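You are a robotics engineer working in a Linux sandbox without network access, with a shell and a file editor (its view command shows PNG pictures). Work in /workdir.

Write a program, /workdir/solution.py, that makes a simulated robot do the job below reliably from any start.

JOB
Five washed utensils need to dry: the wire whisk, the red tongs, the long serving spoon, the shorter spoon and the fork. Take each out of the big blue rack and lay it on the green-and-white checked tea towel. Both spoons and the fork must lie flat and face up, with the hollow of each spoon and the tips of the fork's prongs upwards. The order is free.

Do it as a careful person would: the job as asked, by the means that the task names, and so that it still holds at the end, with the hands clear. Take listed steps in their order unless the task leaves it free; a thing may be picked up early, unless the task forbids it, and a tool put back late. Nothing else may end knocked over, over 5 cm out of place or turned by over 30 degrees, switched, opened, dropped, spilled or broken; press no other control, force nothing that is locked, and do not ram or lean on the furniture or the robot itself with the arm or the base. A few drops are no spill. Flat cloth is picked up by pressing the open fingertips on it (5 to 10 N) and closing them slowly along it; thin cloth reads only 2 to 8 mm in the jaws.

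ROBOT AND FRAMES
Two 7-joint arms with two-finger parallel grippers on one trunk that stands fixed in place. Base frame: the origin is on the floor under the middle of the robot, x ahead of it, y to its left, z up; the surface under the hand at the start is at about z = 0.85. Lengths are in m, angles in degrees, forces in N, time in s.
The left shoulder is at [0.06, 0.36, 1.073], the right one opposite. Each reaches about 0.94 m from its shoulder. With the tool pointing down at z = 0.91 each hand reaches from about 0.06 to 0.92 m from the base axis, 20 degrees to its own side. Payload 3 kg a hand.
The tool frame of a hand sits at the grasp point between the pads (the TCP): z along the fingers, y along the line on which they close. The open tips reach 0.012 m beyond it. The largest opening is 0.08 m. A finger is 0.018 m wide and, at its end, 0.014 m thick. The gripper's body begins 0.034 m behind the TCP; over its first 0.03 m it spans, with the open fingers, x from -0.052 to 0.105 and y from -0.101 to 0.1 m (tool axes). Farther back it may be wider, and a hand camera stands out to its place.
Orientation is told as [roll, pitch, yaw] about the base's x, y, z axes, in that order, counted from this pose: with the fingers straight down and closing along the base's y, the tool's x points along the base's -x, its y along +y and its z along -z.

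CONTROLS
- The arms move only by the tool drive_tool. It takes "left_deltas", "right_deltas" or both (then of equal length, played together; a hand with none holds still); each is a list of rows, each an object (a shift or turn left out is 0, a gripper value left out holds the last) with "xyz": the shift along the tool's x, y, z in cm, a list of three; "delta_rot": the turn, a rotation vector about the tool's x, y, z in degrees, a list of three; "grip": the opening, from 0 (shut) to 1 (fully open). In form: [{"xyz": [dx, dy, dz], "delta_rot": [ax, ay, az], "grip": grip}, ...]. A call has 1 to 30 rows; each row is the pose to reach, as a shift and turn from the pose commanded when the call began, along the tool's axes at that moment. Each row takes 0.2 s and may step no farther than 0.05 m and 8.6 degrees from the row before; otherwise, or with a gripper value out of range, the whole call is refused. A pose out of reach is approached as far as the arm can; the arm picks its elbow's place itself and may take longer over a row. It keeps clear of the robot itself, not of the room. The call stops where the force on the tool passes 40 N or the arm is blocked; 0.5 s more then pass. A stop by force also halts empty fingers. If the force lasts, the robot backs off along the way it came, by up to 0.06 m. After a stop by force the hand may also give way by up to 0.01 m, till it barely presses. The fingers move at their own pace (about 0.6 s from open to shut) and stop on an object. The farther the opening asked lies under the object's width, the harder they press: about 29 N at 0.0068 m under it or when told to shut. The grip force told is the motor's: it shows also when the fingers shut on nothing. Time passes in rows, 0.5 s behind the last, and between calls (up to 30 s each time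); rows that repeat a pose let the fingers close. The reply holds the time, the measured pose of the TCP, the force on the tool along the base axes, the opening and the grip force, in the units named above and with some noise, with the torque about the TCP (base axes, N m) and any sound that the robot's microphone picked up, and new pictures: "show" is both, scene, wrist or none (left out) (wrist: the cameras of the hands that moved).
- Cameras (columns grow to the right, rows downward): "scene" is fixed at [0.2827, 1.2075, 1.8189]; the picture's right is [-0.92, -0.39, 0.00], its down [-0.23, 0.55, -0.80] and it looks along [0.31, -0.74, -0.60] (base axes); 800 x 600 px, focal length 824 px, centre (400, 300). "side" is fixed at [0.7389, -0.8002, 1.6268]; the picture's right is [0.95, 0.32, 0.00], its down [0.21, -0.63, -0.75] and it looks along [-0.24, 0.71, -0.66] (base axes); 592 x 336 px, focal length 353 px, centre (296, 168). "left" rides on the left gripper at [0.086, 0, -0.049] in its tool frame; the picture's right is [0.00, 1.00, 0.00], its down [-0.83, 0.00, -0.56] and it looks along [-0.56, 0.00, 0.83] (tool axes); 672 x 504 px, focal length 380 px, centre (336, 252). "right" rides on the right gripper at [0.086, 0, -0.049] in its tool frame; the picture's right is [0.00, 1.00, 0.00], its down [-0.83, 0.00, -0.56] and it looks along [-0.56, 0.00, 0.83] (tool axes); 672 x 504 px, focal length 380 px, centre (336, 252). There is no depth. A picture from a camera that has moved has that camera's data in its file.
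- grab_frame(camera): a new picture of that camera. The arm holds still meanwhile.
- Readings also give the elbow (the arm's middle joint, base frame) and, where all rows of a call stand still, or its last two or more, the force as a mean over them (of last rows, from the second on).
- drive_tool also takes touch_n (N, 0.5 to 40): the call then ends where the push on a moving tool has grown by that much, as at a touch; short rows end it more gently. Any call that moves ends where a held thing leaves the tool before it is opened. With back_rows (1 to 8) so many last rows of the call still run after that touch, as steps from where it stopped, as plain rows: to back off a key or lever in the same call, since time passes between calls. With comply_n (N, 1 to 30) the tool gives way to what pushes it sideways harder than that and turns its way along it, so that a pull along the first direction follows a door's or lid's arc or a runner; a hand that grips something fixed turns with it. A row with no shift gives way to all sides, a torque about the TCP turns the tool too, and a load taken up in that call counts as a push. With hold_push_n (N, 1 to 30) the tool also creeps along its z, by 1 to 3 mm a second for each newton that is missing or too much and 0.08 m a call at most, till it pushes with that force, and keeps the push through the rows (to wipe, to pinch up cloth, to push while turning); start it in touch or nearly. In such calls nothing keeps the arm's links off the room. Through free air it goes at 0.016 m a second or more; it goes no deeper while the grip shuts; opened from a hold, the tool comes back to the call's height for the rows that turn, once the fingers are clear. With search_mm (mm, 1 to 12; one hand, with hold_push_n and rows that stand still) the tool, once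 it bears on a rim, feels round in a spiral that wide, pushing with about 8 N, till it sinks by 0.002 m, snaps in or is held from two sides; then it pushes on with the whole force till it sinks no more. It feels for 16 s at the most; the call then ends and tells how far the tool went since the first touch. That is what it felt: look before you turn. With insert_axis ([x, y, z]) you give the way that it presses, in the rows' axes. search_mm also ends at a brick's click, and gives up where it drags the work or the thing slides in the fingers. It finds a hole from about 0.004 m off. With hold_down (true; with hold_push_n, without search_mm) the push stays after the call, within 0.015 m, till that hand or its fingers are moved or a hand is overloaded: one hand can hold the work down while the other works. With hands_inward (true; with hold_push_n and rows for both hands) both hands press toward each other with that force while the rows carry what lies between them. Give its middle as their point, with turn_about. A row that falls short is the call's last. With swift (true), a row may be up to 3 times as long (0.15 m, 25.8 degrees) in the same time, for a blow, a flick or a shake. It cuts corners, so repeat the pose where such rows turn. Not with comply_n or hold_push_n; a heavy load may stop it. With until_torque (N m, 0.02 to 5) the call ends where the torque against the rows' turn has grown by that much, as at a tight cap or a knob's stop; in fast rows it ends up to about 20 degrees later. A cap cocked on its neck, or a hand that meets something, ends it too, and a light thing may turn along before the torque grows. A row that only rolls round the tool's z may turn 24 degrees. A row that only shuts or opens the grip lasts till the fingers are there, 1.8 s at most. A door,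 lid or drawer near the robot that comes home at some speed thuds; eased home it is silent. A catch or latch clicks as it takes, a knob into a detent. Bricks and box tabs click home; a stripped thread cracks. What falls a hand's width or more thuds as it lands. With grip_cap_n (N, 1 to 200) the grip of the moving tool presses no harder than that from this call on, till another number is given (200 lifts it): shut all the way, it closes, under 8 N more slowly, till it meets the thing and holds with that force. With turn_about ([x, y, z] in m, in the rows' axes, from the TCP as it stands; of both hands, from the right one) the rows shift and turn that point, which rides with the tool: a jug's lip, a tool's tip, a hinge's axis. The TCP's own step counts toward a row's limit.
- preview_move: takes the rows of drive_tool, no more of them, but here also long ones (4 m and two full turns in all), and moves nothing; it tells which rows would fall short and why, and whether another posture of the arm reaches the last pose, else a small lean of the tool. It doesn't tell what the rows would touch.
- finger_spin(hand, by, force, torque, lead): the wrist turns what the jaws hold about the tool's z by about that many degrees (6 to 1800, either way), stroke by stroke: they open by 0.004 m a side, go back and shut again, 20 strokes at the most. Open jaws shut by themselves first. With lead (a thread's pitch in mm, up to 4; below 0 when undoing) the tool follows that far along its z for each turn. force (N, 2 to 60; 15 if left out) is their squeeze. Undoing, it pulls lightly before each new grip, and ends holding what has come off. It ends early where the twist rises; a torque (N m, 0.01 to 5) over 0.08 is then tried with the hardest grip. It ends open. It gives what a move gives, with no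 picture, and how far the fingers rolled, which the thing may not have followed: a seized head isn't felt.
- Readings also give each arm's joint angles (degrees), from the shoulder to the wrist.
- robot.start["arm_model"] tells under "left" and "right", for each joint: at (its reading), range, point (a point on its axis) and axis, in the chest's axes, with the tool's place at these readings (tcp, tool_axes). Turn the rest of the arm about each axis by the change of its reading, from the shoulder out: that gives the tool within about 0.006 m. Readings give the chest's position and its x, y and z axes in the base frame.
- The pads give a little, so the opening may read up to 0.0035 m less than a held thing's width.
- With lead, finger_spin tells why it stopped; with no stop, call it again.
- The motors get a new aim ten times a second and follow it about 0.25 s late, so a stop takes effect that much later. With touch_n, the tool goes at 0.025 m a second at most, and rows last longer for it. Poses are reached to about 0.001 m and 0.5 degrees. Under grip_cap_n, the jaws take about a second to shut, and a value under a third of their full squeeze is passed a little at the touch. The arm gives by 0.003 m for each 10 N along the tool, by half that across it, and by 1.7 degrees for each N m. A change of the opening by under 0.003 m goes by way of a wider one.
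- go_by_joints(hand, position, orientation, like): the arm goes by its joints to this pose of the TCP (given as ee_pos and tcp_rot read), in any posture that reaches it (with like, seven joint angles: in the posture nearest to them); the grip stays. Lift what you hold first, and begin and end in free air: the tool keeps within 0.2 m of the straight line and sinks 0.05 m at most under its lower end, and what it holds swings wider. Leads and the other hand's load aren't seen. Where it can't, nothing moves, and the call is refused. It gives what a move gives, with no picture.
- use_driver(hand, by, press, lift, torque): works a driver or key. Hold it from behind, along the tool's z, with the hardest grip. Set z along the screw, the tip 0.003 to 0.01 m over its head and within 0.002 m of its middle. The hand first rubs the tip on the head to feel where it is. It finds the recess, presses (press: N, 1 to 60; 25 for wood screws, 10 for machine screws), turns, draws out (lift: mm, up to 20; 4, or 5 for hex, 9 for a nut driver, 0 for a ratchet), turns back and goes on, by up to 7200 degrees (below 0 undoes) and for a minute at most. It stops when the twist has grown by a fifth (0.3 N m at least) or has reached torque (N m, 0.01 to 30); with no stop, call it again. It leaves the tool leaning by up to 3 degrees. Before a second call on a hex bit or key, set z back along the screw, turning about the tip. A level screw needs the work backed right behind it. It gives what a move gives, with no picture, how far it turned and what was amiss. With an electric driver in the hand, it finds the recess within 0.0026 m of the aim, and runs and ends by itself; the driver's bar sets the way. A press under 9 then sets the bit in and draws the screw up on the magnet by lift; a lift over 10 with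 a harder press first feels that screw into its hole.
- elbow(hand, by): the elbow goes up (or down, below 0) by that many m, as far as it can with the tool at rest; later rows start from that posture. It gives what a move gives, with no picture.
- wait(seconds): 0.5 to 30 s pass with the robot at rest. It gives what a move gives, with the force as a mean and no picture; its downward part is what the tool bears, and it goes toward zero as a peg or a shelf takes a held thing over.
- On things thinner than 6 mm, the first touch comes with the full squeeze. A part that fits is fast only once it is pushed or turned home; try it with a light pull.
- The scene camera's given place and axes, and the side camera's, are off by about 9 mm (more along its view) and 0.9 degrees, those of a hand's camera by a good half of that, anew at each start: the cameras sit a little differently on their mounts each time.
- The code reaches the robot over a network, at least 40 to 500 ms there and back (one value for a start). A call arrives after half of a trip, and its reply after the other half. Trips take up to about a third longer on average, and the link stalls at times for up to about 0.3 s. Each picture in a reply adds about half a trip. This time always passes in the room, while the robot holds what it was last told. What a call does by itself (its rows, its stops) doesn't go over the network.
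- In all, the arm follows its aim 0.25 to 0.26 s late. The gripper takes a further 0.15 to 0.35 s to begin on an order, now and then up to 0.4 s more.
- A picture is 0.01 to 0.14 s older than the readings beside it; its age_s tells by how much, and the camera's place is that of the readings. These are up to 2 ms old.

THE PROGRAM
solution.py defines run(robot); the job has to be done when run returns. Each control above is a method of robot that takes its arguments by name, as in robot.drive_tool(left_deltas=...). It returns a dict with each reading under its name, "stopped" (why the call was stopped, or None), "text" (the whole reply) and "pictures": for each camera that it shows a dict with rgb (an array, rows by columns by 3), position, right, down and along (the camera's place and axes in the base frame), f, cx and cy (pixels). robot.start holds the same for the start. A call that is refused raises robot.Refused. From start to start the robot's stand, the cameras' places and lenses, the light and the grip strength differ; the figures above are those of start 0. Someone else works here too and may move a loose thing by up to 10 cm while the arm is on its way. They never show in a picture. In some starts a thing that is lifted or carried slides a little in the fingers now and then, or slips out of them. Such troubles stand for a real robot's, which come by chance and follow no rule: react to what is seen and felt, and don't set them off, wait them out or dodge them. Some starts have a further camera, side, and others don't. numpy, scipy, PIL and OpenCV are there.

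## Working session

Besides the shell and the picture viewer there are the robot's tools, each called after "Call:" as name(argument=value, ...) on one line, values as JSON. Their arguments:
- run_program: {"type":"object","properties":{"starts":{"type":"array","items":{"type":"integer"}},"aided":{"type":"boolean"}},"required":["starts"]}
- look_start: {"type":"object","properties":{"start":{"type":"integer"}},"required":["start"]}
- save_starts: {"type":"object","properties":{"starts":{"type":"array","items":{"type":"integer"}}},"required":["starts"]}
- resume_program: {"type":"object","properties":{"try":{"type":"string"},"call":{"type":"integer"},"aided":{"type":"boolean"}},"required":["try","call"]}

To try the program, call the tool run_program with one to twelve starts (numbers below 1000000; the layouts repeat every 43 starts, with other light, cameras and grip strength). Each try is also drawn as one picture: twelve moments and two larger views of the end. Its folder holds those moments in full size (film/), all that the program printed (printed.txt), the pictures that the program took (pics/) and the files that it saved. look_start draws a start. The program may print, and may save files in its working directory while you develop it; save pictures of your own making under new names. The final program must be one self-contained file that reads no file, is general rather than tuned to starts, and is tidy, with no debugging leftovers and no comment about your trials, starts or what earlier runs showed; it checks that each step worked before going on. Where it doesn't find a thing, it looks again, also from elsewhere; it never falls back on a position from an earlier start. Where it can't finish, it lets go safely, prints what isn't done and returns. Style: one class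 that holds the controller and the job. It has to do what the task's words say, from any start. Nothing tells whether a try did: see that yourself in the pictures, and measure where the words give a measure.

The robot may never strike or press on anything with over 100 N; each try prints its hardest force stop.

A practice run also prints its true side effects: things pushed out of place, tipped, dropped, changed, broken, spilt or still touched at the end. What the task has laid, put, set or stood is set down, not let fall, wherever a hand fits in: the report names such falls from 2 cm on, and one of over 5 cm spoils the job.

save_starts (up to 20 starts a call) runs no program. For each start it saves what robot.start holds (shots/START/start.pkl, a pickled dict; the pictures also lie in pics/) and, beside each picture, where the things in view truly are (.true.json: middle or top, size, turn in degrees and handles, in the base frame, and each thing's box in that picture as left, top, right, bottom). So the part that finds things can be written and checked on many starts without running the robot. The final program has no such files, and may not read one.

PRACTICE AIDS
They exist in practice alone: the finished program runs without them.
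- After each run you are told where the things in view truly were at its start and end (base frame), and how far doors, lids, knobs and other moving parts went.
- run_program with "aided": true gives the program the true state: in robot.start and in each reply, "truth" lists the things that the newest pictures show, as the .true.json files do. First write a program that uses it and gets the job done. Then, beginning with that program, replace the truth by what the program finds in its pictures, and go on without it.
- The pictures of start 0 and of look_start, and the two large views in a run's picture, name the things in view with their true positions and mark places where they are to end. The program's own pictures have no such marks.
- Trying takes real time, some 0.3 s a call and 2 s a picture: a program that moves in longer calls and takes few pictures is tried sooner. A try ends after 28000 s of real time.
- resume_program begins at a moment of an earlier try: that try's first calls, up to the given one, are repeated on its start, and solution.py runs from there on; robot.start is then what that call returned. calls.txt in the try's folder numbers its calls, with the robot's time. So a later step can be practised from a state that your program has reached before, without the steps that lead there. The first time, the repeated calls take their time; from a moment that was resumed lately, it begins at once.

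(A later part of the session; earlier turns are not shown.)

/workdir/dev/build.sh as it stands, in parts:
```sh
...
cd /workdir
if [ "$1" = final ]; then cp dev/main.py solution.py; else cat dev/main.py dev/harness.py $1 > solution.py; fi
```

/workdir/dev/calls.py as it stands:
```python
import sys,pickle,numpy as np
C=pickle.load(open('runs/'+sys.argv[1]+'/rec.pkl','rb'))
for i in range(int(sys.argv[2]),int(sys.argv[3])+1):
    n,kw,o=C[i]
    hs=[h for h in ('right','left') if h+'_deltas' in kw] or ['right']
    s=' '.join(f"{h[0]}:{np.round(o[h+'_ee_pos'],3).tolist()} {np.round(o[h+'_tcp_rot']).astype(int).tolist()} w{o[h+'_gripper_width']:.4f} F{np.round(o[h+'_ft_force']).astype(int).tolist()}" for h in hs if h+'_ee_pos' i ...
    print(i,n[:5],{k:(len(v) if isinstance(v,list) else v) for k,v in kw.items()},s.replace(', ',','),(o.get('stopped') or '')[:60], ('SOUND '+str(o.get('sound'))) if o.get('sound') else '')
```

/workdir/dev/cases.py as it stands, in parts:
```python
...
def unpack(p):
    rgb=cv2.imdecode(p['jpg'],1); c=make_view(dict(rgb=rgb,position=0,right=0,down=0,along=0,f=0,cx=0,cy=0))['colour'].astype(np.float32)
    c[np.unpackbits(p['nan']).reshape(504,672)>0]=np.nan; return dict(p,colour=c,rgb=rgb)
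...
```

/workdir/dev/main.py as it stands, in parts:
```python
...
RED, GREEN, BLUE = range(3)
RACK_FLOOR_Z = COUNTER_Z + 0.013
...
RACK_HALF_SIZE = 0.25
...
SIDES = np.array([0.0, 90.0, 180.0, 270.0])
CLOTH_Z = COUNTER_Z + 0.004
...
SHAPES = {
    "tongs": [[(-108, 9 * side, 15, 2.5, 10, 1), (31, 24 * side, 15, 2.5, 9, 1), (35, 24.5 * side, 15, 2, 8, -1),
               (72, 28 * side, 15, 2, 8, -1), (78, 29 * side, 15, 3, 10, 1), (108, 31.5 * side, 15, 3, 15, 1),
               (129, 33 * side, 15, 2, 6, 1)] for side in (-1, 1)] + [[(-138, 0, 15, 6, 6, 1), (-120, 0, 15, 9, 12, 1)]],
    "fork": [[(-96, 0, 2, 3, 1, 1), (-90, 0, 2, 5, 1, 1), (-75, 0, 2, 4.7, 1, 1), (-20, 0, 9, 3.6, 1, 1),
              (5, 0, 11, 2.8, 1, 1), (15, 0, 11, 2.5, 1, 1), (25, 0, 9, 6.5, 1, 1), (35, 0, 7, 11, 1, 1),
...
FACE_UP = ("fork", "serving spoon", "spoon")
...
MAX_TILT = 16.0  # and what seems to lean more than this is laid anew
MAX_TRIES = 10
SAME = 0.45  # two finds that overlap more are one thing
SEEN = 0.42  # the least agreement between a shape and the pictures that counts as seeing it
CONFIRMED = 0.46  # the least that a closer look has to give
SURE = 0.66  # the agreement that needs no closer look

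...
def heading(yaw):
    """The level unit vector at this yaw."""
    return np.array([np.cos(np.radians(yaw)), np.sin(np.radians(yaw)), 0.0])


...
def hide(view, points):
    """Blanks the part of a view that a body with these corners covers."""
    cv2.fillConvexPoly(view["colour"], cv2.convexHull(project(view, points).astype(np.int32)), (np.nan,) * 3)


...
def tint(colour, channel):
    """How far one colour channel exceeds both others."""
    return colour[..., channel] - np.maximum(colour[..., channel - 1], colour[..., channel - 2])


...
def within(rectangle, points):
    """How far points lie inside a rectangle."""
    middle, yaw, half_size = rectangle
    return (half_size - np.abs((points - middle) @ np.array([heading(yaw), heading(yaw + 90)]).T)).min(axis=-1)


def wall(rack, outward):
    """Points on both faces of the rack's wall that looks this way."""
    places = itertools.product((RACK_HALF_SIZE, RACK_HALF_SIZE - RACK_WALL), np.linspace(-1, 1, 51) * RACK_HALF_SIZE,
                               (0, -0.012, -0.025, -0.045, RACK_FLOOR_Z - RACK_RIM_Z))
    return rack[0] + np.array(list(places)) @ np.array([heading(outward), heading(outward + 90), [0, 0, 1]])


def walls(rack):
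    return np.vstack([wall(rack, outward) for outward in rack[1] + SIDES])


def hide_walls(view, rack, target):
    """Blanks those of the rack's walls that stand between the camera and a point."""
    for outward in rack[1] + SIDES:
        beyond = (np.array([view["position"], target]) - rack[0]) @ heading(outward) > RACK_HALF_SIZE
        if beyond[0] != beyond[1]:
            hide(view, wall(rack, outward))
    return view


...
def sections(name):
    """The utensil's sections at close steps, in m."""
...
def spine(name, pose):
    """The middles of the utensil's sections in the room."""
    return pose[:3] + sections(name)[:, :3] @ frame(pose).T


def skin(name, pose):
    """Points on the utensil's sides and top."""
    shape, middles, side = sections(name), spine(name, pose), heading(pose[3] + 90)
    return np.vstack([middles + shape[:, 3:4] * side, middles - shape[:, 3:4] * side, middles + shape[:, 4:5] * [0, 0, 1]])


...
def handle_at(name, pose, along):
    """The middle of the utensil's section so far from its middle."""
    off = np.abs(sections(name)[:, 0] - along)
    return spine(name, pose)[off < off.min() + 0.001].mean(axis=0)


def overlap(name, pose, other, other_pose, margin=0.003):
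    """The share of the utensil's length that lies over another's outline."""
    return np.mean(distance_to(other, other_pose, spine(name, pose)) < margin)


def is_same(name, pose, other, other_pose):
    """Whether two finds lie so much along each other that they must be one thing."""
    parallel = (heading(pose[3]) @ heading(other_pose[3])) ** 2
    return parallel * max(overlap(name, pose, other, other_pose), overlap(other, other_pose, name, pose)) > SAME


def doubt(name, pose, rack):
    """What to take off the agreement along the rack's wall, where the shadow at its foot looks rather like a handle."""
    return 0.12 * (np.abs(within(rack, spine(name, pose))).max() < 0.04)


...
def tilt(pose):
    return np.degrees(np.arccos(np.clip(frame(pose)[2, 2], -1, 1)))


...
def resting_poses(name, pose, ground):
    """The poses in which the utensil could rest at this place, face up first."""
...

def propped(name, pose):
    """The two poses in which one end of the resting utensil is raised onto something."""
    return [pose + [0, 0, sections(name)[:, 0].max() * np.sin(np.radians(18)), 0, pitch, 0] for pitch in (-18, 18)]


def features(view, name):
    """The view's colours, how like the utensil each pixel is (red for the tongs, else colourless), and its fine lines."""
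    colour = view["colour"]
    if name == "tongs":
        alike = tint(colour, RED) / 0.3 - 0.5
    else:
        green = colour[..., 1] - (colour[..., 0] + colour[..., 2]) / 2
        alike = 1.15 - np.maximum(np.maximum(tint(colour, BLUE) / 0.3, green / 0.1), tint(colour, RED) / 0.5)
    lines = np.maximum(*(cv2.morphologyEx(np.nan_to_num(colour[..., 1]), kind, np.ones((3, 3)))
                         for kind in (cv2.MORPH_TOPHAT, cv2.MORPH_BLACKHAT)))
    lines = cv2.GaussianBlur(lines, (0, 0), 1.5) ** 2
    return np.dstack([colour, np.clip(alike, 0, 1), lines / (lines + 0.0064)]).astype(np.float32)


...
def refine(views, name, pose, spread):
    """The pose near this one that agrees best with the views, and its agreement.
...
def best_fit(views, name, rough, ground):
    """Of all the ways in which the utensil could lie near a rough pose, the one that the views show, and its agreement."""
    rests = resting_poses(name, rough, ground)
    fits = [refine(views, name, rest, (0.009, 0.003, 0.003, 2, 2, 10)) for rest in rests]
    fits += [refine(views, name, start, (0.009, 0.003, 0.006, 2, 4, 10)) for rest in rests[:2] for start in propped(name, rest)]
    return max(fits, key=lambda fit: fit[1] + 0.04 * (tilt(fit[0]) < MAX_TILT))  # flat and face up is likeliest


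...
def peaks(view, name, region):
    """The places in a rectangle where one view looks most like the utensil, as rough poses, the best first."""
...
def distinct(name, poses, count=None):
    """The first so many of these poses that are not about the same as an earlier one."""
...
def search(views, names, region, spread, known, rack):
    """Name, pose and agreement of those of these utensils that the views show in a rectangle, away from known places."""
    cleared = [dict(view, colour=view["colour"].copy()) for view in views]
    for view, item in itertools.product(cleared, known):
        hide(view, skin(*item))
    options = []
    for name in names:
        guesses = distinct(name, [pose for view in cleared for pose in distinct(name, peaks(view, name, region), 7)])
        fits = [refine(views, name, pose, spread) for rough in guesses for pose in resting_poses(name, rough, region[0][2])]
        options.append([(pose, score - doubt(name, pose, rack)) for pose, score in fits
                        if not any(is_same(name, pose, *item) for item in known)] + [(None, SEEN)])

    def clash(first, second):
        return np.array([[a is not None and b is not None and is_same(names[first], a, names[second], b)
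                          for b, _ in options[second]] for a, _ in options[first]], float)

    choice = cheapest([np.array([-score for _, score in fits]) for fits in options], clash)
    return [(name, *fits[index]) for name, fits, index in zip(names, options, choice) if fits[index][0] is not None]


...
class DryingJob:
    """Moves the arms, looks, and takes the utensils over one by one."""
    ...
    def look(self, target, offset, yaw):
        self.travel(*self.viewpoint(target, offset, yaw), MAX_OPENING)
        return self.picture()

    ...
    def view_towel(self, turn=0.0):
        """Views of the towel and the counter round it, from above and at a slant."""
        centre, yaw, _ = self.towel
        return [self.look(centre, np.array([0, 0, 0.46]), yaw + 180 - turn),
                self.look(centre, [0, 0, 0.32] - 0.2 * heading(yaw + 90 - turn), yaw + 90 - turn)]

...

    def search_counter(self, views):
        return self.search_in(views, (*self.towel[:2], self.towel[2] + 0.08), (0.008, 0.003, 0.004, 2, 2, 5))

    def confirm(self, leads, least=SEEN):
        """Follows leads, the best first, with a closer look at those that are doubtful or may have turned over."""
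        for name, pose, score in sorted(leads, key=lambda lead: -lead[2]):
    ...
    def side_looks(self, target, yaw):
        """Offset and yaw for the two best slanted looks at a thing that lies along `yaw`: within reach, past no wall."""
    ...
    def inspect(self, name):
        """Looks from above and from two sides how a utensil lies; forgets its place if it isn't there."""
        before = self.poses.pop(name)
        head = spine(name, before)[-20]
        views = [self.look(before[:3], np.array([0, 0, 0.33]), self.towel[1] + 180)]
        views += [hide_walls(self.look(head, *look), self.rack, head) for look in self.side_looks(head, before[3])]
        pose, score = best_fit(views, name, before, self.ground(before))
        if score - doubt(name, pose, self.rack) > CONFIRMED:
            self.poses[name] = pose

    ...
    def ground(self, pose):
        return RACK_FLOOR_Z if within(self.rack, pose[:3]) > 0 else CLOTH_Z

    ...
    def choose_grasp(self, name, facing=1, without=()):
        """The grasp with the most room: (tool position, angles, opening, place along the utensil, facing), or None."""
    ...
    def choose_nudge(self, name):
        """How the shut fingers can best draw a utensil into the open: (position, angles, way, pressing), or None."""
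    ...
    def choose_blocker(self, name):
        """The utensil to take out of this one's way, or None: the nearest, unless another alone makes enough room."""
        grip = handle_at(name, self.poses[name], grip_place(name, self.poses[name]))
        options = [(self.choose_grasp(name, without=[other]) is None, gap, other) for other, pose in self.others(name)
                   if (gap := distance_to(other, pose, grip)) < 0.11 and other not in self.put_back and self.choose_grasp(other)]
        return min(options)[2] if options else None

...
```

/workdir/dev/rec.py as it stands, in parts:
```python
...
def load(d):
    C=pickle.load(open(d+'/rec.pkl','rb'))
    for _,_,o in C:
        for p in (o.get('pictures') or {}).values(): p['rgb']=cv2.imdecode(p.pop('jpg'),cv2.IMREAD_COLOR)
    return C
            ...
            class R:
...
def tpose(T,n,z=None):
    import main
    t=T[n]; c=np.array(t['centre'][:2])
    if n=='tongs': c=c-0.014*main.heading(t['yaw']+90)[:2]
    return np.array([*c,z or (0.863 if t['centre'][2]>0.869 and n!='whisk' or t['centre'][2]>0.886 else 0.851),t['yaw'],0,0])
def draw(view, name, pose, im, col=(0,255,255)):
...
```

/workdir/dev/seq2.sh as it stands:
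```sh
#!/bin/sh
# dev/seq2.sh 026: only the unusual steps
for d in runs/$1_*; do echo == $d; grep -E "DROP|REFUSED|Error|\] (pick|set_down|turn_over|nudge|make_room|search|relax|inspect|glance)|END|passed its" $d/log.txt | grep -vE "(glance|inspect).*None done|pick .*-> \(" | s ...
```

```bash
cd /workdir; python3 - <<'E'
s=open('dev/main.py').read()
def rep(a,b,n=1):
    global s
    assert s.count(a)==n,(a,s.count(a))
    s=s.replace(a,b)
rep('''def hide_walls(view, rack, target):
    """Blanks those of the rack's walls that stand between the camera and a point."""
    for outward in rack[1] + SIDES:
        beyond = (np.array([view["position"], target]) - rack[0]) @ heading(outward) > RACK_HALF_SIZE
        if beyond[0] != beyond[1]:
            hide(view, wall(rack, outward))
    return view
''','''def focus(view, rack, target):
    """The view of a point without the rack's walls that stand before it.

    Outside of the rack, blue is turned grey: there it is no sign of the background, as steel mirrors it."""
    colour = view["colour"]
    is_blue = (tint(colour, BLUE) > 0.03) & (within(rack, target) < 0)
    view = dict(view, colour=np.where(is_blue[..., None], colour.mean(axis=2, keepdims=True), colour))
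    for outward in rack[1] + SIDES:
        beyond = (np.array([view["position"], target]) - rack[0]) @ heading(outward) > RACK_HALF_SIZE
        if beyond[0] != beyond[1]:
            hide(view, wall(rack, outward))
    return view
''')
rep('''    return parallel * max(overlap(name, pose, other, other_pose), overlap(other, other_pose, name, pose)) > SAME
''','''    shared = max(overlap(name, pose, other, other_pose), overlap(other, other_pose, name, pose))
    return parallel * shared > SAME and (name == "tongs") == (other == "tongs")  # red isn't taken for steel
''')
rep('''    """The two poses in which one end of the resting utensil is raised onto something."""
    return [pose + [0, 0, sections(name)[:, 0].max() * np.sin(np.radians(18)), 0, pitch, 0] for pitch in (-18, 18)]
''','''    """The poses in which either end of the resting utensil, or all of it, is raised onto something."""
    return [pose + [0, 0, sections(name)[:, 0].max() * np.sin(np.radians(18)), 0, pitch, 0] for pitch in (-18, 0, 18)]
''')
rep('''    for view, item in itertools.product(cleared, known):
        hide(view, skin(*item))
''','''    for view, (other, pose) in itertools.product(cleared, known):
        if other != "tongs":
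            hide(view, skin(other, pose))
''')
rep('''        views += [hide_walls(self.look(head, *look), self.rack, head) for look in self.side_looks(head, before[3])]
        pose, score = best_fit(views, name, before, self.ground(before))
''','''        views += [self.look(head, *look) for look in self.side_looks(head, before[3])]
        pose, score = best_fit([focus(view, self.rack, head) for view in views], name, before, self.ground(before))
''')
open('dev/main.py','w').write(s)
E
cat > dev/t27.py <<'E'
# inspect benchmark: t27.py module filter
import sys,glob,importlib; sys.path.insert(0,'dev')
from cases import *
cv2.setNumThreads(1)
C=[c for f in sorted(glob.glob('/tmp/cases/*.pkl')) for c in pickle.load(open(f,'rb'))]
C=[c for c in C if eval(sys.argv[1])]
for arg in sys.argv[2:]:
    mod,_,sets=arg.partition(':'); M=importlib.import_module(mod); vars(M).update(eval(sets or '{}')); R=[]
    for c in C:
        name,before=c['name'],c['before']; vs=[unpack(v) for v in c['views']]; head=spine(name,before)[-20]
        if hasattr(M,'focus'): vs=[M.focus(v,c['rack'],head) for v in vs]
        else: [M.hide_walls(v,c['rack'],head) for v in vs[1:]]
        p,s=M.best_fit(vs,name,before,RACK_FLOOR_Z if within(c['rack'],before[:3])>0 else CLOTH_Z); R.append((c,p,s-M.doubt(name,p,c['rack'])))
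    real=[r for r in R if r[0]['real']]; false=[r for r in R if not r[0]['real']]
    tag=lambda c:f"{c['run'][1:3]}_{c['run'][9:]}:{c['call']}{c['name'][:2]}"
    print(arg,len(real),'real; quartiles',np.percentile([s for _,_,s in real],[10,25,50,75]).round(2),'lowest',*[f'{tag(c)}={s:.2f}' for c,p,s in sorted(real,key=lambda r:r[2])[:9]])
    print('   wrong',[f"{tag(c)} {tilt(p):.0f}/{c['T']['tilt']} {s:.2f}" for c,p,s in real if c['name'] in FACE_UP and abs(tilt(p)-c['T']['tilt'])>20])
    print('  ',len(false),'false; highest',*[f'{tag(c)}={s:.2f}' for c,p,s in sorted(false,key=lambda r:-r[2])[:9]],flush=True)
E
F="not c['real'] or c['T']['tilt']>20 or c['T']['centre'][2]>0.88 or abs(within(c['rack'],c['before'][:3]))<0.11"
(OMP_NUM_THREADS=1 timeout 560 python3 dev/t27.py "$F" main_v8 > /tmp/a.out 2>&1 &) ; OMP_NUM_THREADS=1 timeout 560 python3 dev/t27.py "$F" main; cat /tmp/a.out
```

```text
main 59 real; quartiles [0.65 0.78 0.86 0.91] lowest 26_22:184se=0.44 23_18:291se=0.50 26_22:595se=0.52 22_35:447se=0.53 15_19:279fo=0.55 26_35:571se=0.56 26_39:214se=0.67 15_19:355se=0.67 22_35:370se=0.68
   wrong ['14_13:259sp 172/149 0.68', '22_35:370se 37/159 0.68', '26_22:595se 34/4 0.52', '26_35:145fo 21/0 0.77']
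   68 false; highest 15_18:388sp=0.71 15_19:260sp=0.67 14_3:285fo=0.55 26_22:478se=0.53 26_35:192se=0.50 19_34:240se=0.48 26_22:153se=0.48 26_22:163se=0.46 26_35:349se=0.45
main_v8 59 real; quartiles [0.54 0.74 0.86 0.91] lowest 26_22:184se=0.44 23_18:291se=0.45 26_35:571se=0.48 22_35:447se=0.50 26_22:595se=0.52 15_19:279fo=0.53 19_34:209se=0.54 26_39:214se=0.62 15_19:355se=0.67
   wrong ['14_13:259sp 172/149 0.68', '22_35:370se 37/159 0.68', '23_22:262sp 170/14 0.74', '26_22:595se 34/4 0.52', '26_35:145fo 21/0 0.77']
   68 false; highest 15_18:388sp=0.70 15_19:260sp=0.66 14_3:285fo=0.55 26_35:349se=0.51 26_35:434se=0.51 26_35:192se=0.50 19_34:240se=0.48 26_22:478se=0.47 26_35:171se=0.47
```

```bash
cd /workdir; python3 - <<'E'
s=open('dev/main.py').read()
def rep(a,b,n=1):
    global s
    assert s.count(a)==n,(a,s.count(a))
    s=s.replace(a,b)
rep('''    def search_counter(self, views):
        return''','''    def search_counter(self, views):
        views = [focus(view, self.rack, self.towel[0]) for view in views]
        for view in views:
            hide(view, walls(self.rack))
        return''')
rep('''                self.look(centre, [0, 0, 0.32] - 0.2 * heading(yaw + 90 - turn), yaw + 90 - turn)]''',
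'''                self.look(centre, [0, 0, 0.38] - 0.19 * heading(yaw + 90 - turn), yaw + 180 - 2 * turn)]''')
open('dev/main.py','w').write(s)
E
cat > dev/t29.py <<'E'
# search benchmark: t29.py filter module[:dict] ...
import sys,glob,time,importlib; sys.path.insert(0,'dev')
from cases import *
cv2.setNumThreads(1)
C=[c for f in sorted(glob.glob('/tmp/cases2/*.pkl')) for c in pickle.load(open(f,'rb'))]
for i,c in enumerate(C): c['i']=i; c['here']=(within(c['rack'],np.array(c['T'][c['name']]['centre']))>0)==c['in_rack']
C=[c for c in C if eval(sys.argv[1])]
for arg in sys.argv[2:]:
    mod,_,sets=arg.partition(':'); M=importlib.import_module(mod); vars(M).update(eval(sets or '{}')); M.SEEN=0.2; hit=[]; miss=[]; false=[]; t0=time.process_time()
    for c in C:
        name,T,rack,towel=c['name'],c['T'],c['rack'],c['towel']; vs=[unpack(v) for v in c['views']]
        j=M.DryingJob.__new__(M.DryingJob); j.rack,j.towel,j.false_leads=rack,towel,[]; j.poses={n:tpose(T,n) for n in SHAPES if n!=name}
        r=((j.search_rack if c['in_rack'] else j.search_counter)(vs)+[(name,np.zeros(6),0)])[0][1:]
        centre=np.array(T[name]['centre']); ok=np.linalg.norm(r[0][:2]-centre[:2])<0.03
        (hit if ok else miss if c['here'] else false).append((round(float(r[1]),2),f"{c['run'][1:3]}_{c['run'][9:]}:{c['call']}{name[:2]}{'I' if c['in_rack'] else 'O'}t{T[name]['tilt']}"))
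        c['r']=r
    pickle.dump({(c['run'],c['call'],c['name']):c['r'] for c in C},open(f'/tmp/res_{mod}.pkl','wb'))
    f=lambda L:' '.join(f'{t}={s}' for s,t in L)
    print(arg,len(hit),'hit, quartiles',np.percentile([s for s,_ in hit] or [0],[10,25,50,75]).round(2),f(sorted(hit)[:8]),f'{time.process_time()-t0:.0f}s'); print('  missed',f(miss)); print('  ',len(false),'false',f(sorted(false)[::-1][:10]),flush=True)
E
F="not c['in_rack'] and (c['here'] or c['i']%2)"
(OMP_NUM_THREADS=1 timeout 570 python3 dev/t29.py "$F" main_v8 > /tmp/a.out 2>&1 &) ; OMP_NUM_THREADS=1 timeout 570 python3 dev/t29.py "$F" main; sleep 5; cat /tmp/a.out
```

```text
main 35 hit, quartiles [0.7  0.76 0.82 0.85] 26_35:553seOt16=0.56 14_16:234seOt17=0.58 14_16:246seOt17=0.62 19_34:201seOt172=0.7 26_39:176seOt1=0.7 15_19:347seOt179=0.72 23_30:242spOt178=0.74 15_19:251spOt19=0.75 307s
  missed 23_18:251seOt160=0.5 23_18:283seOt160=0.4 26_35:184seOt14=0.67
   13 false 26_35:153foOt0=0.65 26_35:184foOt0=0.62 26_22:237spOt0=0.53 26_39:206spOt14=0.52 26_22:176spOt4=0.51 26_22:145spOt4=0.51 26_39:176spOt14=0.5 26_22:281spOt0=0.5 26_22:530whOt72=0.47 14_3:164seOt14=0.46
```

```bash
cd /workdir; cat /tmp/a.out; diff dev/main_v8.py dev/main.py | grep -c '^[<>]'; cmp solution.py dev/main_v8.py && echo same
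```

```text
main_v8 25 hit, quartiles [0.72 0.74 0.82 0.86] 23_18:283seOt160=0.55 26_39:176seOt1=0.69 15_18:379spOt174=0.72 15_18:468spOt174=0.72 15_19:347seOt179=0.72 23_30:242spOt178=0.72 19_34:169seOt172=0.74 26_39:206seOt1=0.74 334s
  missed 14_16:234seOt17=0.65 14_16:246seOt17=0.5 19_34:201seOt172=0.67 23_18:251seOt160=0.68 26_22:145seOt4=0.68 26_22:176seOt4=0.49 26_22:331seOt4=0.67 26_22:373seOt4=0.48 26_35:153seOt14=0.68 26_35:184seOt14=0.59 26_35:466seOt14=0.7 26_35:509seOt16=0.69 26_35:553seOt16=0.48
   13 false 26_22:145spOt4=0.68 26_22:237spOt0=0.66 14_3:152seOt14=0.62 26_39:176spOt14=0.57 26_35:184foOt0=0.57 26_35:153foOt0=0.57 26_39:206spOt14=0.56 26_22:176spOt4=0.52 26_22:281spOt0=0.5 14_3:164seOt14=0.48
30
same
```

```bash
cd /workdir; cat > dev/t34.py <<'E'
# shows the results of the last t29 run: t34.py run:call:name ...
import sys,glob; sys.path.insert(0,'dev')
from cases import *
R=pickle.load(open('/tmp/res_main.pkl','rb')); ims=[]
for a in sys.argv[1:]:
    d,k,n=a.split(':'); c=[c for c in pickle.load(open(f'/tmp/cases2/{d}.pkl','rb')) if c['call']==int(k) and c['name'].startswith(n)][0]
    p,s=R[d,int(k),c['name']]; print(a,p.round(3),s.round(2),c['T'][c['name']]['centre'],c['T'][c['name']]['yaw'])
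    for v in map(unpack,c['views']):
        im=v['rgb'][:,:,::-1].copy(); draw(v,c['name'],p,im); ims.append(cv2.resize(im,(480,360),interpolation=cv2.INTER_AREA))
while len(ims)%4: ims.append(ims[0]*0)
cv2.imwrite('dev/v.png',np.vstack([np.hstack(ims[i:i+4]) for i in range(0,len(ims),4)]))
E
python3 dev/t34.py 023_start18:251:se 026_start35:184:se 026_start35:153:fo 026_start22:237:sp 026_start39:206:sp 023_start18:283:se
```

```text
023_start18:251:se [ 6.28000e-01 -4.20000e-02  8.78000e-01  1.80481e+02 -1.16590e+01
  1.60202e+02] 0.5 [0.507, 0.044, 0.909] 97.0
026_start35:184:se [ 0.379 -0.176  0.849  9.284  1.013 19.285] 0.67 [0.563, -0.13, 0.861] -163.0
026_start35:153:fo [ 4.65000e-01  4.70000e-02  8.55000e-01  1.45000e-01 -7.76000e+00
  1.54194e+02] 0.65 [0.702, -0.416, 0.874] 93.0
026_start22:237:sp [  0.385  -0.24    0.872   0.249 -11.494 196.105] 0.53 [0.436, -0.486, 0.872] -26.0
026_start39:206:sp [  0.527  -0.238   0.871 180.774 -13.2   158.221] 0.52 [0.374, -0.48, 0.872] -90.0
023_start18:283:se [  0.495   0.232   0.873   6.047  -0.21  198.413] 0.4 [0.507, 0.044, 0.909] 97.0
```

View /workdir/dev/v.png

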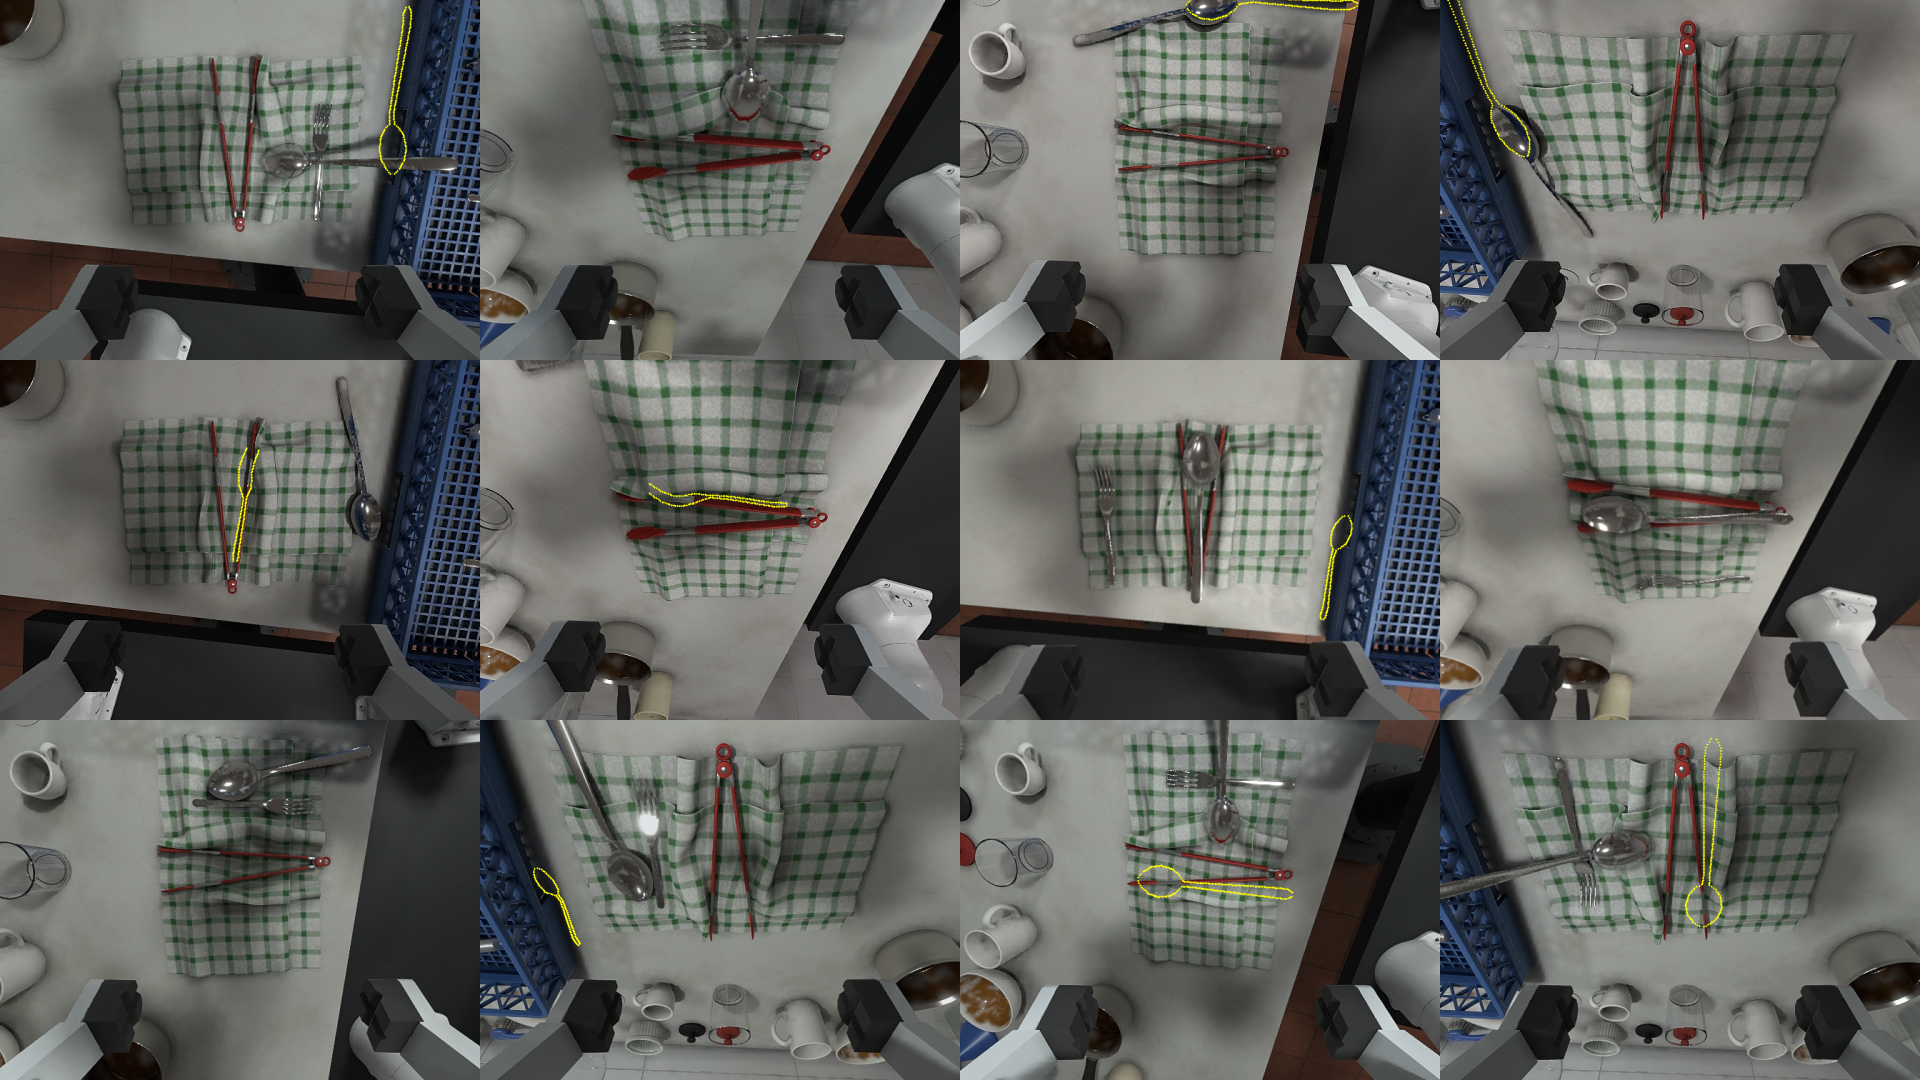

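```bash
cd /workdir; cp dev/main.py dev/main_v9a.py; python3 - <<'E'
s=open('dev/main.py').read()
def rep(a,b,n=1):
    global s
    assert s.count(a)==n,(a,s.count(a))
    s=s.replace(a,b)
i=s.index('def propped('); j=s.index('def features(')
s=s[:i]+'''def propped(name, pose, eye):
    """The poses in which either end of the utensil, or all of it, is raised, and that look like this one from a point."""
    ray = eye - handle_at(name, pose, 0.0)
    shift = ray / ray[2] * sections(name)[:, 0].max() * np.sin(np.radians(18))
    return [pose + [*shift, 0, pitch, 0] for pitch in (-18, 0, 18)]


'''+s[j:]
rep('''    fits = [refine(views, name, rest, (0.009, 0.003, 0.003, 2, 2, 10)) for rest in rests]
    fits += [refine(views, name, start, (0.009, 0.003, 0.006, 2, 4, 10)) for rest in rests[:2] for start in propped(name, rest)]
''','''    fits = [refine(views, name, start, (0.009, 0.003, 0.003, 2, 2, 10)) for start in [rough] + rests]
    fits += [refine(views, name, start, RAISED_SPREAD) for rest in rests[:2] for start in propped(name, rest, views[0]["position"])]
''')
rep('''MAX_TRIES = 10
''','''MAX_TRIES = 10
RAISED_SPREAD = (0.009, 0.003, 0.006, 2, 4, 10)
NPROP = 3
RAISED_DOUBT = 0.04
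''')
rep('''        guesses = distinct(name, [pose for view in cleared for pose in distinct(name, peaks(view, name, region), 7)])
        fits = [refine(views, name, pose, spread) for rough in guesses for pose in resting_poses(name, rough, region[0][2])]
''','''        guesses = [distinct(name, peaks(view, name, region), 7) for view in cleared]
        fits = [refine(views, name, pose, spread) for rough in distinct(name, itertools.chain(*guesses))
                for pose in resting_poses(name, rough, region[0][2])]
        raised = [refine(views, name, pose, RAISED_SPREAD) for view, roughs in zip(views, guesses) for rough in roughs[:NPROP]
                  for rest in resting_poses(name, rough, region[0][2])[:2] for pose in propped(name, rest, view["position"])]
        fits += [(pose, score - RAISED_DOUBT) for pose, score in raised]
''')
open('dev/main.py','w').write(s)
E
export OMP_NUM_THREADS=1; nohup python3 dev/t29.py "not c['in_rack'] and (c['here'] or c['i']%2)" main > /tmp/a.out 2>&1 &
cd /workdir; cat > dev/t35.py <<'E'
# planner replay: t35.py RUN call name
import sys; sys.path.insert(0,'dev')
from cases import *
run,call,name=sys.argv[1:4]; N=pickle.load(open('runs/'+run+'/notes.pkl','rb'))
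n=[n for n in N if n[0]<=int(call)+1 and n[1]!='search'][-1]
j=DryingJob.__new__(DryingJob); vars(j).update(n[2]); j.poses=n[3]; j.misses=[]; j.put_back=set()
np.set_printoptions(precision=3,suppress=True,linewidth=200)
for k,p in j.poses.items(): print(k,p,within(j.rack,p[:3]).round(3),'grasp',j.choose_grasp(k) is not None,[o for o in j.poses if o!=k and j.choose_grasp(k,without=[o])],'nudge',j.choose_nudge(k) is not None,'blocker',j.choose_blocker(k))
E
python3 dev/t35.py 026_start39 214 "serving spoon"; dev/seq2.sh 026_start11 1800
```

```text
tongs [0.42  0.009 0.854 9.286 0.    0.   ] -0.259 grasp True ['fork', 'whisk', 'spoon', 'serving spoon'] nudge False blocker None
fork [  0.411  -0.092   0.854 184.087   0.      0.   ] -0.158 grasp False ['serving spoon'] nudge True blocker tongs
whisk [  0.624  -0.471   0.861 280.378   0.068   0.   ] 0.064 grasp False [] nudge True blocker None
spoon [  0.373  -0.48    0.864 270.677  -0.48    0.   ] 0.185 grasp True ['tongs', 'fork', 'whisk', 'serving spoon'] nudge False blocker None
serving spoon [ 0.355 -0.152  0.85  19.344 -1.313  3.069] -0.098 grasp False ['fork'] nudge False blocker None
== runs/026_start11_*
grep: runs/026_start11_*/log.txt: No such file or directory
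```

```bash
cd /workdir; cat dev/t30.py; cat dev/seq2.sh; grep -v -E "^\[[0-9]+\]   fit|choose_spot" runs/026_start11/log.txt | awk -F'[][]' '$2>=255 && $2<=420' | cut -c1-190 | head -60
```

```text
# nudge planner on made-up scenes
import sys,time,pickle; sys.path.insert(0,'dev')
from main import *
np.set_printoptions(precision=3,suppress=True)
class R: start={h+k:v for h in('left','right') for k,v in (('_ee_pos',[0.5,0,1.2]),('_tcp_rot',[0,0,0]),('_joint angles',[0]*7))}
def job(cx,cy,poses):
    j=DryingJob(R); j.rack=(np.array([cx,cy,RACK_RIM_Z]),0.0,np.full(2,0.25)); j.towel=(np.array([cx-0.016,cy+0.5,CLOTH_Z]),6.5,np.array([0.1375,0.1875]))
    for n,(x,y,yaw,k) in poses.items():
        p=np.array([cx+x,cy+y,0,yaw,0,0]); j.poses[n]=resting_poses(n,p,j.ground(p))[k]
    return j
def show(label,j,n):
    t=time.process_time(); g=j.choose_grasp(n,1); u=None if g else j.choose_nudge(n); p=j.poses[n]
    print(label,n,'GRASP' if g else 'none; blocker '+str(j.choose_blocker(n)) if u is None else f"along {(u[0]-p[:3])@heading(p[3]):.3f} z {u[0][2]:.3f} yaw {u[1][0]:.0f} pitch {u[1][1]:.0f} way {u[2]:.3f} press {u[3]}",f'{time.process_time()-t:.1f}s')
for cx,cy in ((0.44,-0.5),):
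    for d in (0.07,0.034,0.027): show(f'far wall {d}',job(cx,cy,{'whisk':(0.238-d,0.03,-90,0)}),'whisk')
    for d in (0.06,0.035,0.024,0.013): show(f'near wall {d}',job(cx,cy,{'fork':(-0.238+d,0.0,-90,0)}),'fork')
    show('corner',job(cx,cy,{'fork':(-0.238+0.03,-0.13,-90,0)}),'fork')
    show('wall',job(cx,cy,{'spoon':(0,0.238-0.02,0,0)}),'spoon'); show('wall',job(cx,cy,{'tongs':(0,0.238-0.036,0,0)}),'tongs')
    show('wall down',job(cx,cy,{'serving spoon':(0,0.238-0.03,0,1)}),'serving spoon')
    show('35',job(cx,cy,{'whisk':(-0.048,0.364,147.5,0),'tongs':(-0.02,0.525,6,0)}),'whisk')
    show('34',job(cx,cy,{'serving spoon':(-0.06,0.317,0,1),'whisk':(-0.004,0.372,5,0),'tongs':(-0.02,0.525,6,0)}),'serving spoon')
    show('34 free',job(cx,cy,{'serving spoon':(-0.06,0.317,0,1),'tongs':(-0.02,0.525,6,0)}),'serving spoon')
    show('foot',job(cx,cy,{'spoon':(-0.02,0.273,0,0),'tongs':(-0.02,0.525,6,0)}),'spoon')
    show('pair',job(cx,cy,{'spoon':(0,0,0,0),'fork':(0.03,0.018,180,0)}),'spoon')
    show('pair',job(cx,cy,{'spoon':(0,0,0,0),'fork':(0.03,0.018,180,0)}),'fork')
#!/bin/sh
# dev/seq2.sh 026: only the unusual steps
for d in runs/$1_*; do echo == $d; grep -E "DROP|REFUSED|Error|\] (pick|set_down|turn_over|nudge|make_room|search|relax|inspect|glance)|END|passed its" $d/log.txt | grep -vE "(glance|inspect).*None done|pick .*-> \(" | sed -E 's/ +/ /g; s/\|.*//; s/[0-9.]+s$//; s/z=[0-9.]+ //; s/-> None (LOST|done|waiting)/\1/; s/serving spoon/SV/g; s/ w=0.0/ w/; s/inspect/insp/; s/set_down \((\S+) .* (right|left)\) -> (True|False).*/set \1 \2 \3/; s/ right True//; s/[]()[]//g; s/ -> / /; s/ waiting//; s/ [a-zA-Z]+:(0\.[89]|1\.)[0-9]*//g; s/STOP the force on the tool passed its lim/40N/; s/ None//' | grep -vE "search *$" | cut -c1-${3:-110} | tr '\n' ';' | sed 's/ ;/;/g'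 | cut -c1-${2:-1500}; echo; done
[262] inspect (spoon) -> None waiting 1.1s
[269]   STOP the force on the tool changed by as  [0.4123, -0.379, 0.8752] [0.5, -0.4, 0.4] 0.0327
[274]   TRUTH spoon [0.43, -0.382, 0.893] -5.0 -> [0.409, -0.376, 0.873] -7.0 tilt 177
[274]   STOP the held thing left the tool; the co [0.4111, -0.379, 1.0207] [0.0, -1.3, -0.1] 0.0
[275] pick (spoon -1) -> None z=1.0206 w=0.0000 0.7s
[281] search whisk:1.01 spoon:0.75 | {whisk:[0.6717,-0.3173,0.8641,287.7,-0.5,0.] spoon:[0.4188,-0.3773,0.8741,353.9,-7.2,180.]}
[291] inspect (whisk) -> None waiting 0.9s
[300] inspect (spoon) -> None waiting 1.1s
[307]   STOP the force on the tool changed by as  [0.3871, -0.372, 0.8755] [0.0, -0.3, 0.2] 0.033
[312]   TRUTH spoon [0.408, -0.375, 0.893] -7.0 -> [0.4, -0.372, 0.873] -6.0 tilt 177
[312]   STOP the held thing left the tool; the co [0.3856, -0.3737, 1.019] [-0.7, 1.1, -0.5] 0.0
[313] pick (spoon -1) -> None z=1.0191 w=0.0000 0.7s
[319] search whisk:1.00 spoon:0.73 | {whisk:[0.6715,-0.3168,0.8641,287.6,-0.6,0.] spoon:[0.3907,-0.3707,0.8615,355.5,0.7,0.]}
[329] inspect (whisk) -> None waiting 0.8s
[338] inspect (spoon) -> None waiting 1.1s
[345]   STOP the force on the tool changed by as  [0.3765, -0.3696, 0.8754] [0.3, 0.2, 0.4] 0.0329
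[350]   TRUTH spoon [0.4, -0.372, 0.893] -6.0 -> [0.388, -0.372, 0.873] -7.0 tilt 177
[350]   STOP the held thing left the tool; the co [0.3763, -0.3665, 1.0181] [0.7, -0.2, 0.8] 0.0
[351] pick (spoon -1) -> None z=1.0181 w=0.0000 0.7s
[357] search whisk:1.03 spoon:0.75 | {whisk:[0.6712,-0.3164,0.8643,287.5,-0.9,0.] spoon:[0.3881,-0.3711,0.8561,355.3,1.6,0.]}
[367] inspect (whisk) -> None waiting 0.8s
[376] inspect (spoon) -> None waiting 1.1s
[383]   STOP the force on the tool passed its lim [0.3685, -0.3688, 0.8754] [0.2, -0.4, -0.3] 0.0326
[388] pick (spoon -1) -> (-0.025 -1) z=1.0195 w=0.0079 0.7s
[391]   TRUTH spoon [0.538, -0.097, 1.148] 14.0 -> [0.539, 0.007, 1.149] 17.0 tilt 88
[403]   TRUTH spoon [0.538, 0.006, 1.15] 14.0 -> [0.392, 0.091, 1.14] 0.0 tilt 11
[403] turn_over (spoon 0.008 -1) -> True z=1.1995 w=0.0796 0.0s
[404]   TRUTH spoon [0.392, 0.091, 1.14] 0.0 -> [0.437, 0.261, 1.015] -174.0 tilt 4
[405]   TRUTH spoon [0.437, 0.261, 1.015] -174.0 -> [0.435, 0.262, 0.933] -173.0 tilt 5
[407]   TRUTH spoon [0.436, 0.262, 0.933] -173.0 -> [0.436, 0.262, 0.869] -174.0 tilt 4
[408]   TRUTH spoon [0.436, 0.262, 0.869] -174.0 -> [0.436, 0.262, 0.864] -174.0 tilt 4
[408]   STOP the force on the tool changed by as  [0.4196, -0.3995, 1.1995] [0.1, 0.2, 0.4] 0.0796
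[413] set_down (spoon 0.008 -1 left) -> True z=1.1994 w=0.0796 0.4s
[417] glance (spoon) -> None done 0.1s
[417] choose_nudge (whisk) -> ([0.684,-0.256,0.885] [0.,-12.,0.] 0.065 False) z=1.1008 w=0.0796 1.5s
```

```bash
cd /workdir; cat dev/exp11.py | head -50; grep -h -E "TRIAL|RESULT" runs/024_*/log.txt runs/025_*/log.txt | cut -c1-150 | head -50; cat /tmp/a.out
```

```text
# practice: where can a face-down utensil be gripped
def _run(robot):
    job = DryingJob(robot); job.settle(); job.rise()
    job.look(np.array([0.48, -0.1, 0.86]), np.array([0, 0, 0.5]), 0.0); job.state = robot.grab_frame(camera='scene'); job.settle()
    name = max(FACE_UP, key=lambda n: robot.truth.get(n, {}).get('tilt', 0)); t = robot.truth[name]; log('EXP', name, t['centre'], t['tilt'])
    ground = RACK_FLOOR_Z if t['centre'][1] < -0.2 else CLOTH_Z
    for along, pitch, lift in [(a, p, l) for a in ((-0.02, 0.0, 0.012) if name[0:2] == 'se' else (-0.03, -0.01)) for p, l in ((15, 0.0015), (15, 0.0005), (0, 0.0015), (0, 0.0005))]:
        t = robot.truth[name]
        if t['tilt'] < 150: log('EXP no longer face down'); break
        position = np.array([*t['centre'][:2], ground + tip_depth(pitch) + 0.001]) + along * heading(t['yaw']); angles = (t['yaw'], pitch, 0)
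        job.move(position + [0, 0, 0.07], angles, 0.03, step=0.02); job.picture(); job.move(position + [0, 0, 0.005], angles, step=0.005, touch_n=4)
        touched = job.feel_down(position[2] - 0.006, 2.5); z = job.aim['right'][0][2]
        job.move_to_height(z + lift); job.set_fingers(0.0); w0 = job.opening(); f0 = job.state['right_ft_force']
        job.move_to_height(z + 0.02, step=0.005); job.move_to_height(z + 0.1, step=0.03); job.move_to_height(z + 0.14); job.move_to_height(z + 0.1); job.settle(); u = robot.truth[name]; tw = robot.truth.get('checked tea towel', {})
        log('EXP', along, pitch, lift, 'touch', touched, round(z, 4), 'w', w0, job.opening(), 'F', f0, 'tilt', t['tilt'], u['tilt'], 'z', u['centre'][2], tw.get('centre'))
        if job.is_laden('right'):
            job.move_to_height(z + 0.006, step=0.005, touch_n=3); job.lower(z, 'right'); job.set_fingers(0.03); job.move_to_height(z + 0.03, step=0.008)
```

```bash
cd /workdir; grep -H -E "EXP" runs/024_*/log.txt runs/025_*/log.txt | sed 's/runs.//; s/.log.txt//; s/F \[.*\] tilt/tilt/; s/\[0.[0-9]*, .*//' | cut -c1-130 | grep -v -E "EXP (-0.02|0.0|0.012) " | head -30; grep -v -E "choose_spot" runs/026_start11/log.txt | awk -F'[][]' '$2>=262 && $2<=269' | cut -c1-190; python3 dev/calls.py 026_start11 264 275 | cut -c1-200
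```

```text
024_start35:[6] EXP serving spoon 
025_start3:[6] EXP spoon 
025_start3:[22] EXP -0.03 15 0.0015 touch True 0.8681 w 0.009 0.0089 tilt 177 176 z 0.961 
025_start3:[42] EXP -0.03 15 0.0005 touch True 0.8683 w 0.0092 0.0093 tilt 177 176 z 0.962 
025_start3:[66] EXP -0.03 0 0.0015 touch True 0.8674 w 0.0089 0.0088 tilt 175 177 z 0.96 
025_start3:[90] EXP -0.03 0 0.0005 touch True 0.8739 w 0.0091 0.009 tilt 177 173 z 0.962 
025_start3:[109] EXP -0.01 15 0.0015 touch True 0.8755 w 0.0001 0.0001 tilt 176 174 z 0.862 
025_start3:[123] EXP -0.01 15 0.0005 touch True 0.876 w 0.0 0.0 tilt 174 166 z 0.862 
025_start3:[141] EXP -0.01 0 0.0015 touch True 0.8657 w 0.0065 0.0065 tilt 166 76 z 0.964 
025_start3:[147] EXP no longer face down
[262]   fit spoon ([0.4346,-0.3824,0.8643,354.5,11.7,-1.2] 0.7151) true [0.431, -0.382, 0.873] -6.0 177
[262]   fit spoon ([0.4379,-0.3826,0.8817,354.6,2.8,179.4] 0.8632) true [0.431, -0.382, 0.873] -6.0 177
[262]   fit spoon ([0.4404,-0.38,0.8945,356.3,-11.5,11.] 0.4553) true [0.431, -0.382, 0.873] -6.0 177
[262]   fit spoon ([0.439,-0.3825,0.8781,354.3,24.3,0.5] 0.615) true [0.431, -0.382, 0.873] -6.0 177
[262]   fit spoon ([0.427,-0.3812,0.9114,355.1,-18.9,179.9] 0.4373) true [0.431, -0.382, 0.873] -6.0 177
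[262]   fit spoon ([0.4384,-0.3825,0.8813,354.5,3.5,178.8] 0.858) true [0.431, -0.382, 0.873] -6.0 177
[262] inspect (spoon) -> None waiting 1.1s
[266]   fit spoon ([0.4468,-0.3817,0.875,355.6,8.8,174.4] 1.147) true [0.431, -0.382, 0.873] -6.0 177
[266]   fit spoon ([0.4429,-0.381,0.8758,355.8,7.9,174.1] 1.116) true [0.431, -0.382, 0.873] -6.0 177
[269]   STOP the force on the tool changed by as  [0.4123, -0.379, 0.8752] [0.5, -0.4, 0.4] 0.0327
264 drive {'right_deltas': 4} r:[0.405,-0.38,0.946] [0,0,-5] w0.0795 F[0,0,0]  
265 wait {'seconds': 0.5} r:[0.405,-0.379,0.946] [0,0,-5] w0.0795 F[0,0,0]  
266 grab_ {'camera': 'right'}   
267 drive {'right_deltas': 5} r:[0.412,-0.38,0.936] [0,0,-4] w0.0327 F[0,0,0]  
268 drive {'right_deltas': 11, 'touch_n': 4} r:[0.413,-0.379,0.881] [0,0,-4] w0.0327 F[-1,0,1]  
269 drive {'right_deltas': 12, 'touch_n': 2.5} r:[0.412,-0.379,0.875] [0,0,-4] w0.0327 F[0,0,0] stopped in row 8 (right hand): the force on the tool changed 
270 wait {'seconds': 0.5} r:[0.412,-0.379,0.875] [0,0,-4] w0.0327 F[0,0,0]  
271 drive {'right_deltas': 1} r:[0.412,-0.379,0.876] [0,0,-4] w0.0327 F[1,0,0]  
272 drive {'right_deltas': 2} r:[0.412,-0.379,0.876] [0,0,-4] w0.0077 F[-1,1,1]  
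273 drive {'right_deltas': 5} r:[0.412,-0.38,0.897] [0,0,-4] w0.0077 F[-1,0,0]  
274 drive {'right_deltas': 5} r:[0.411,-0.379,1.021] [0,0,-4] w0.0000 F[0,-1,0] stopped in row 5 (right hand): the held thing left the tool; 
275 wait {'seconds': 0.5} r:[0.411,-0.379,1.021] [0,0,-4] w0.0000 F[0,0,0]  
```

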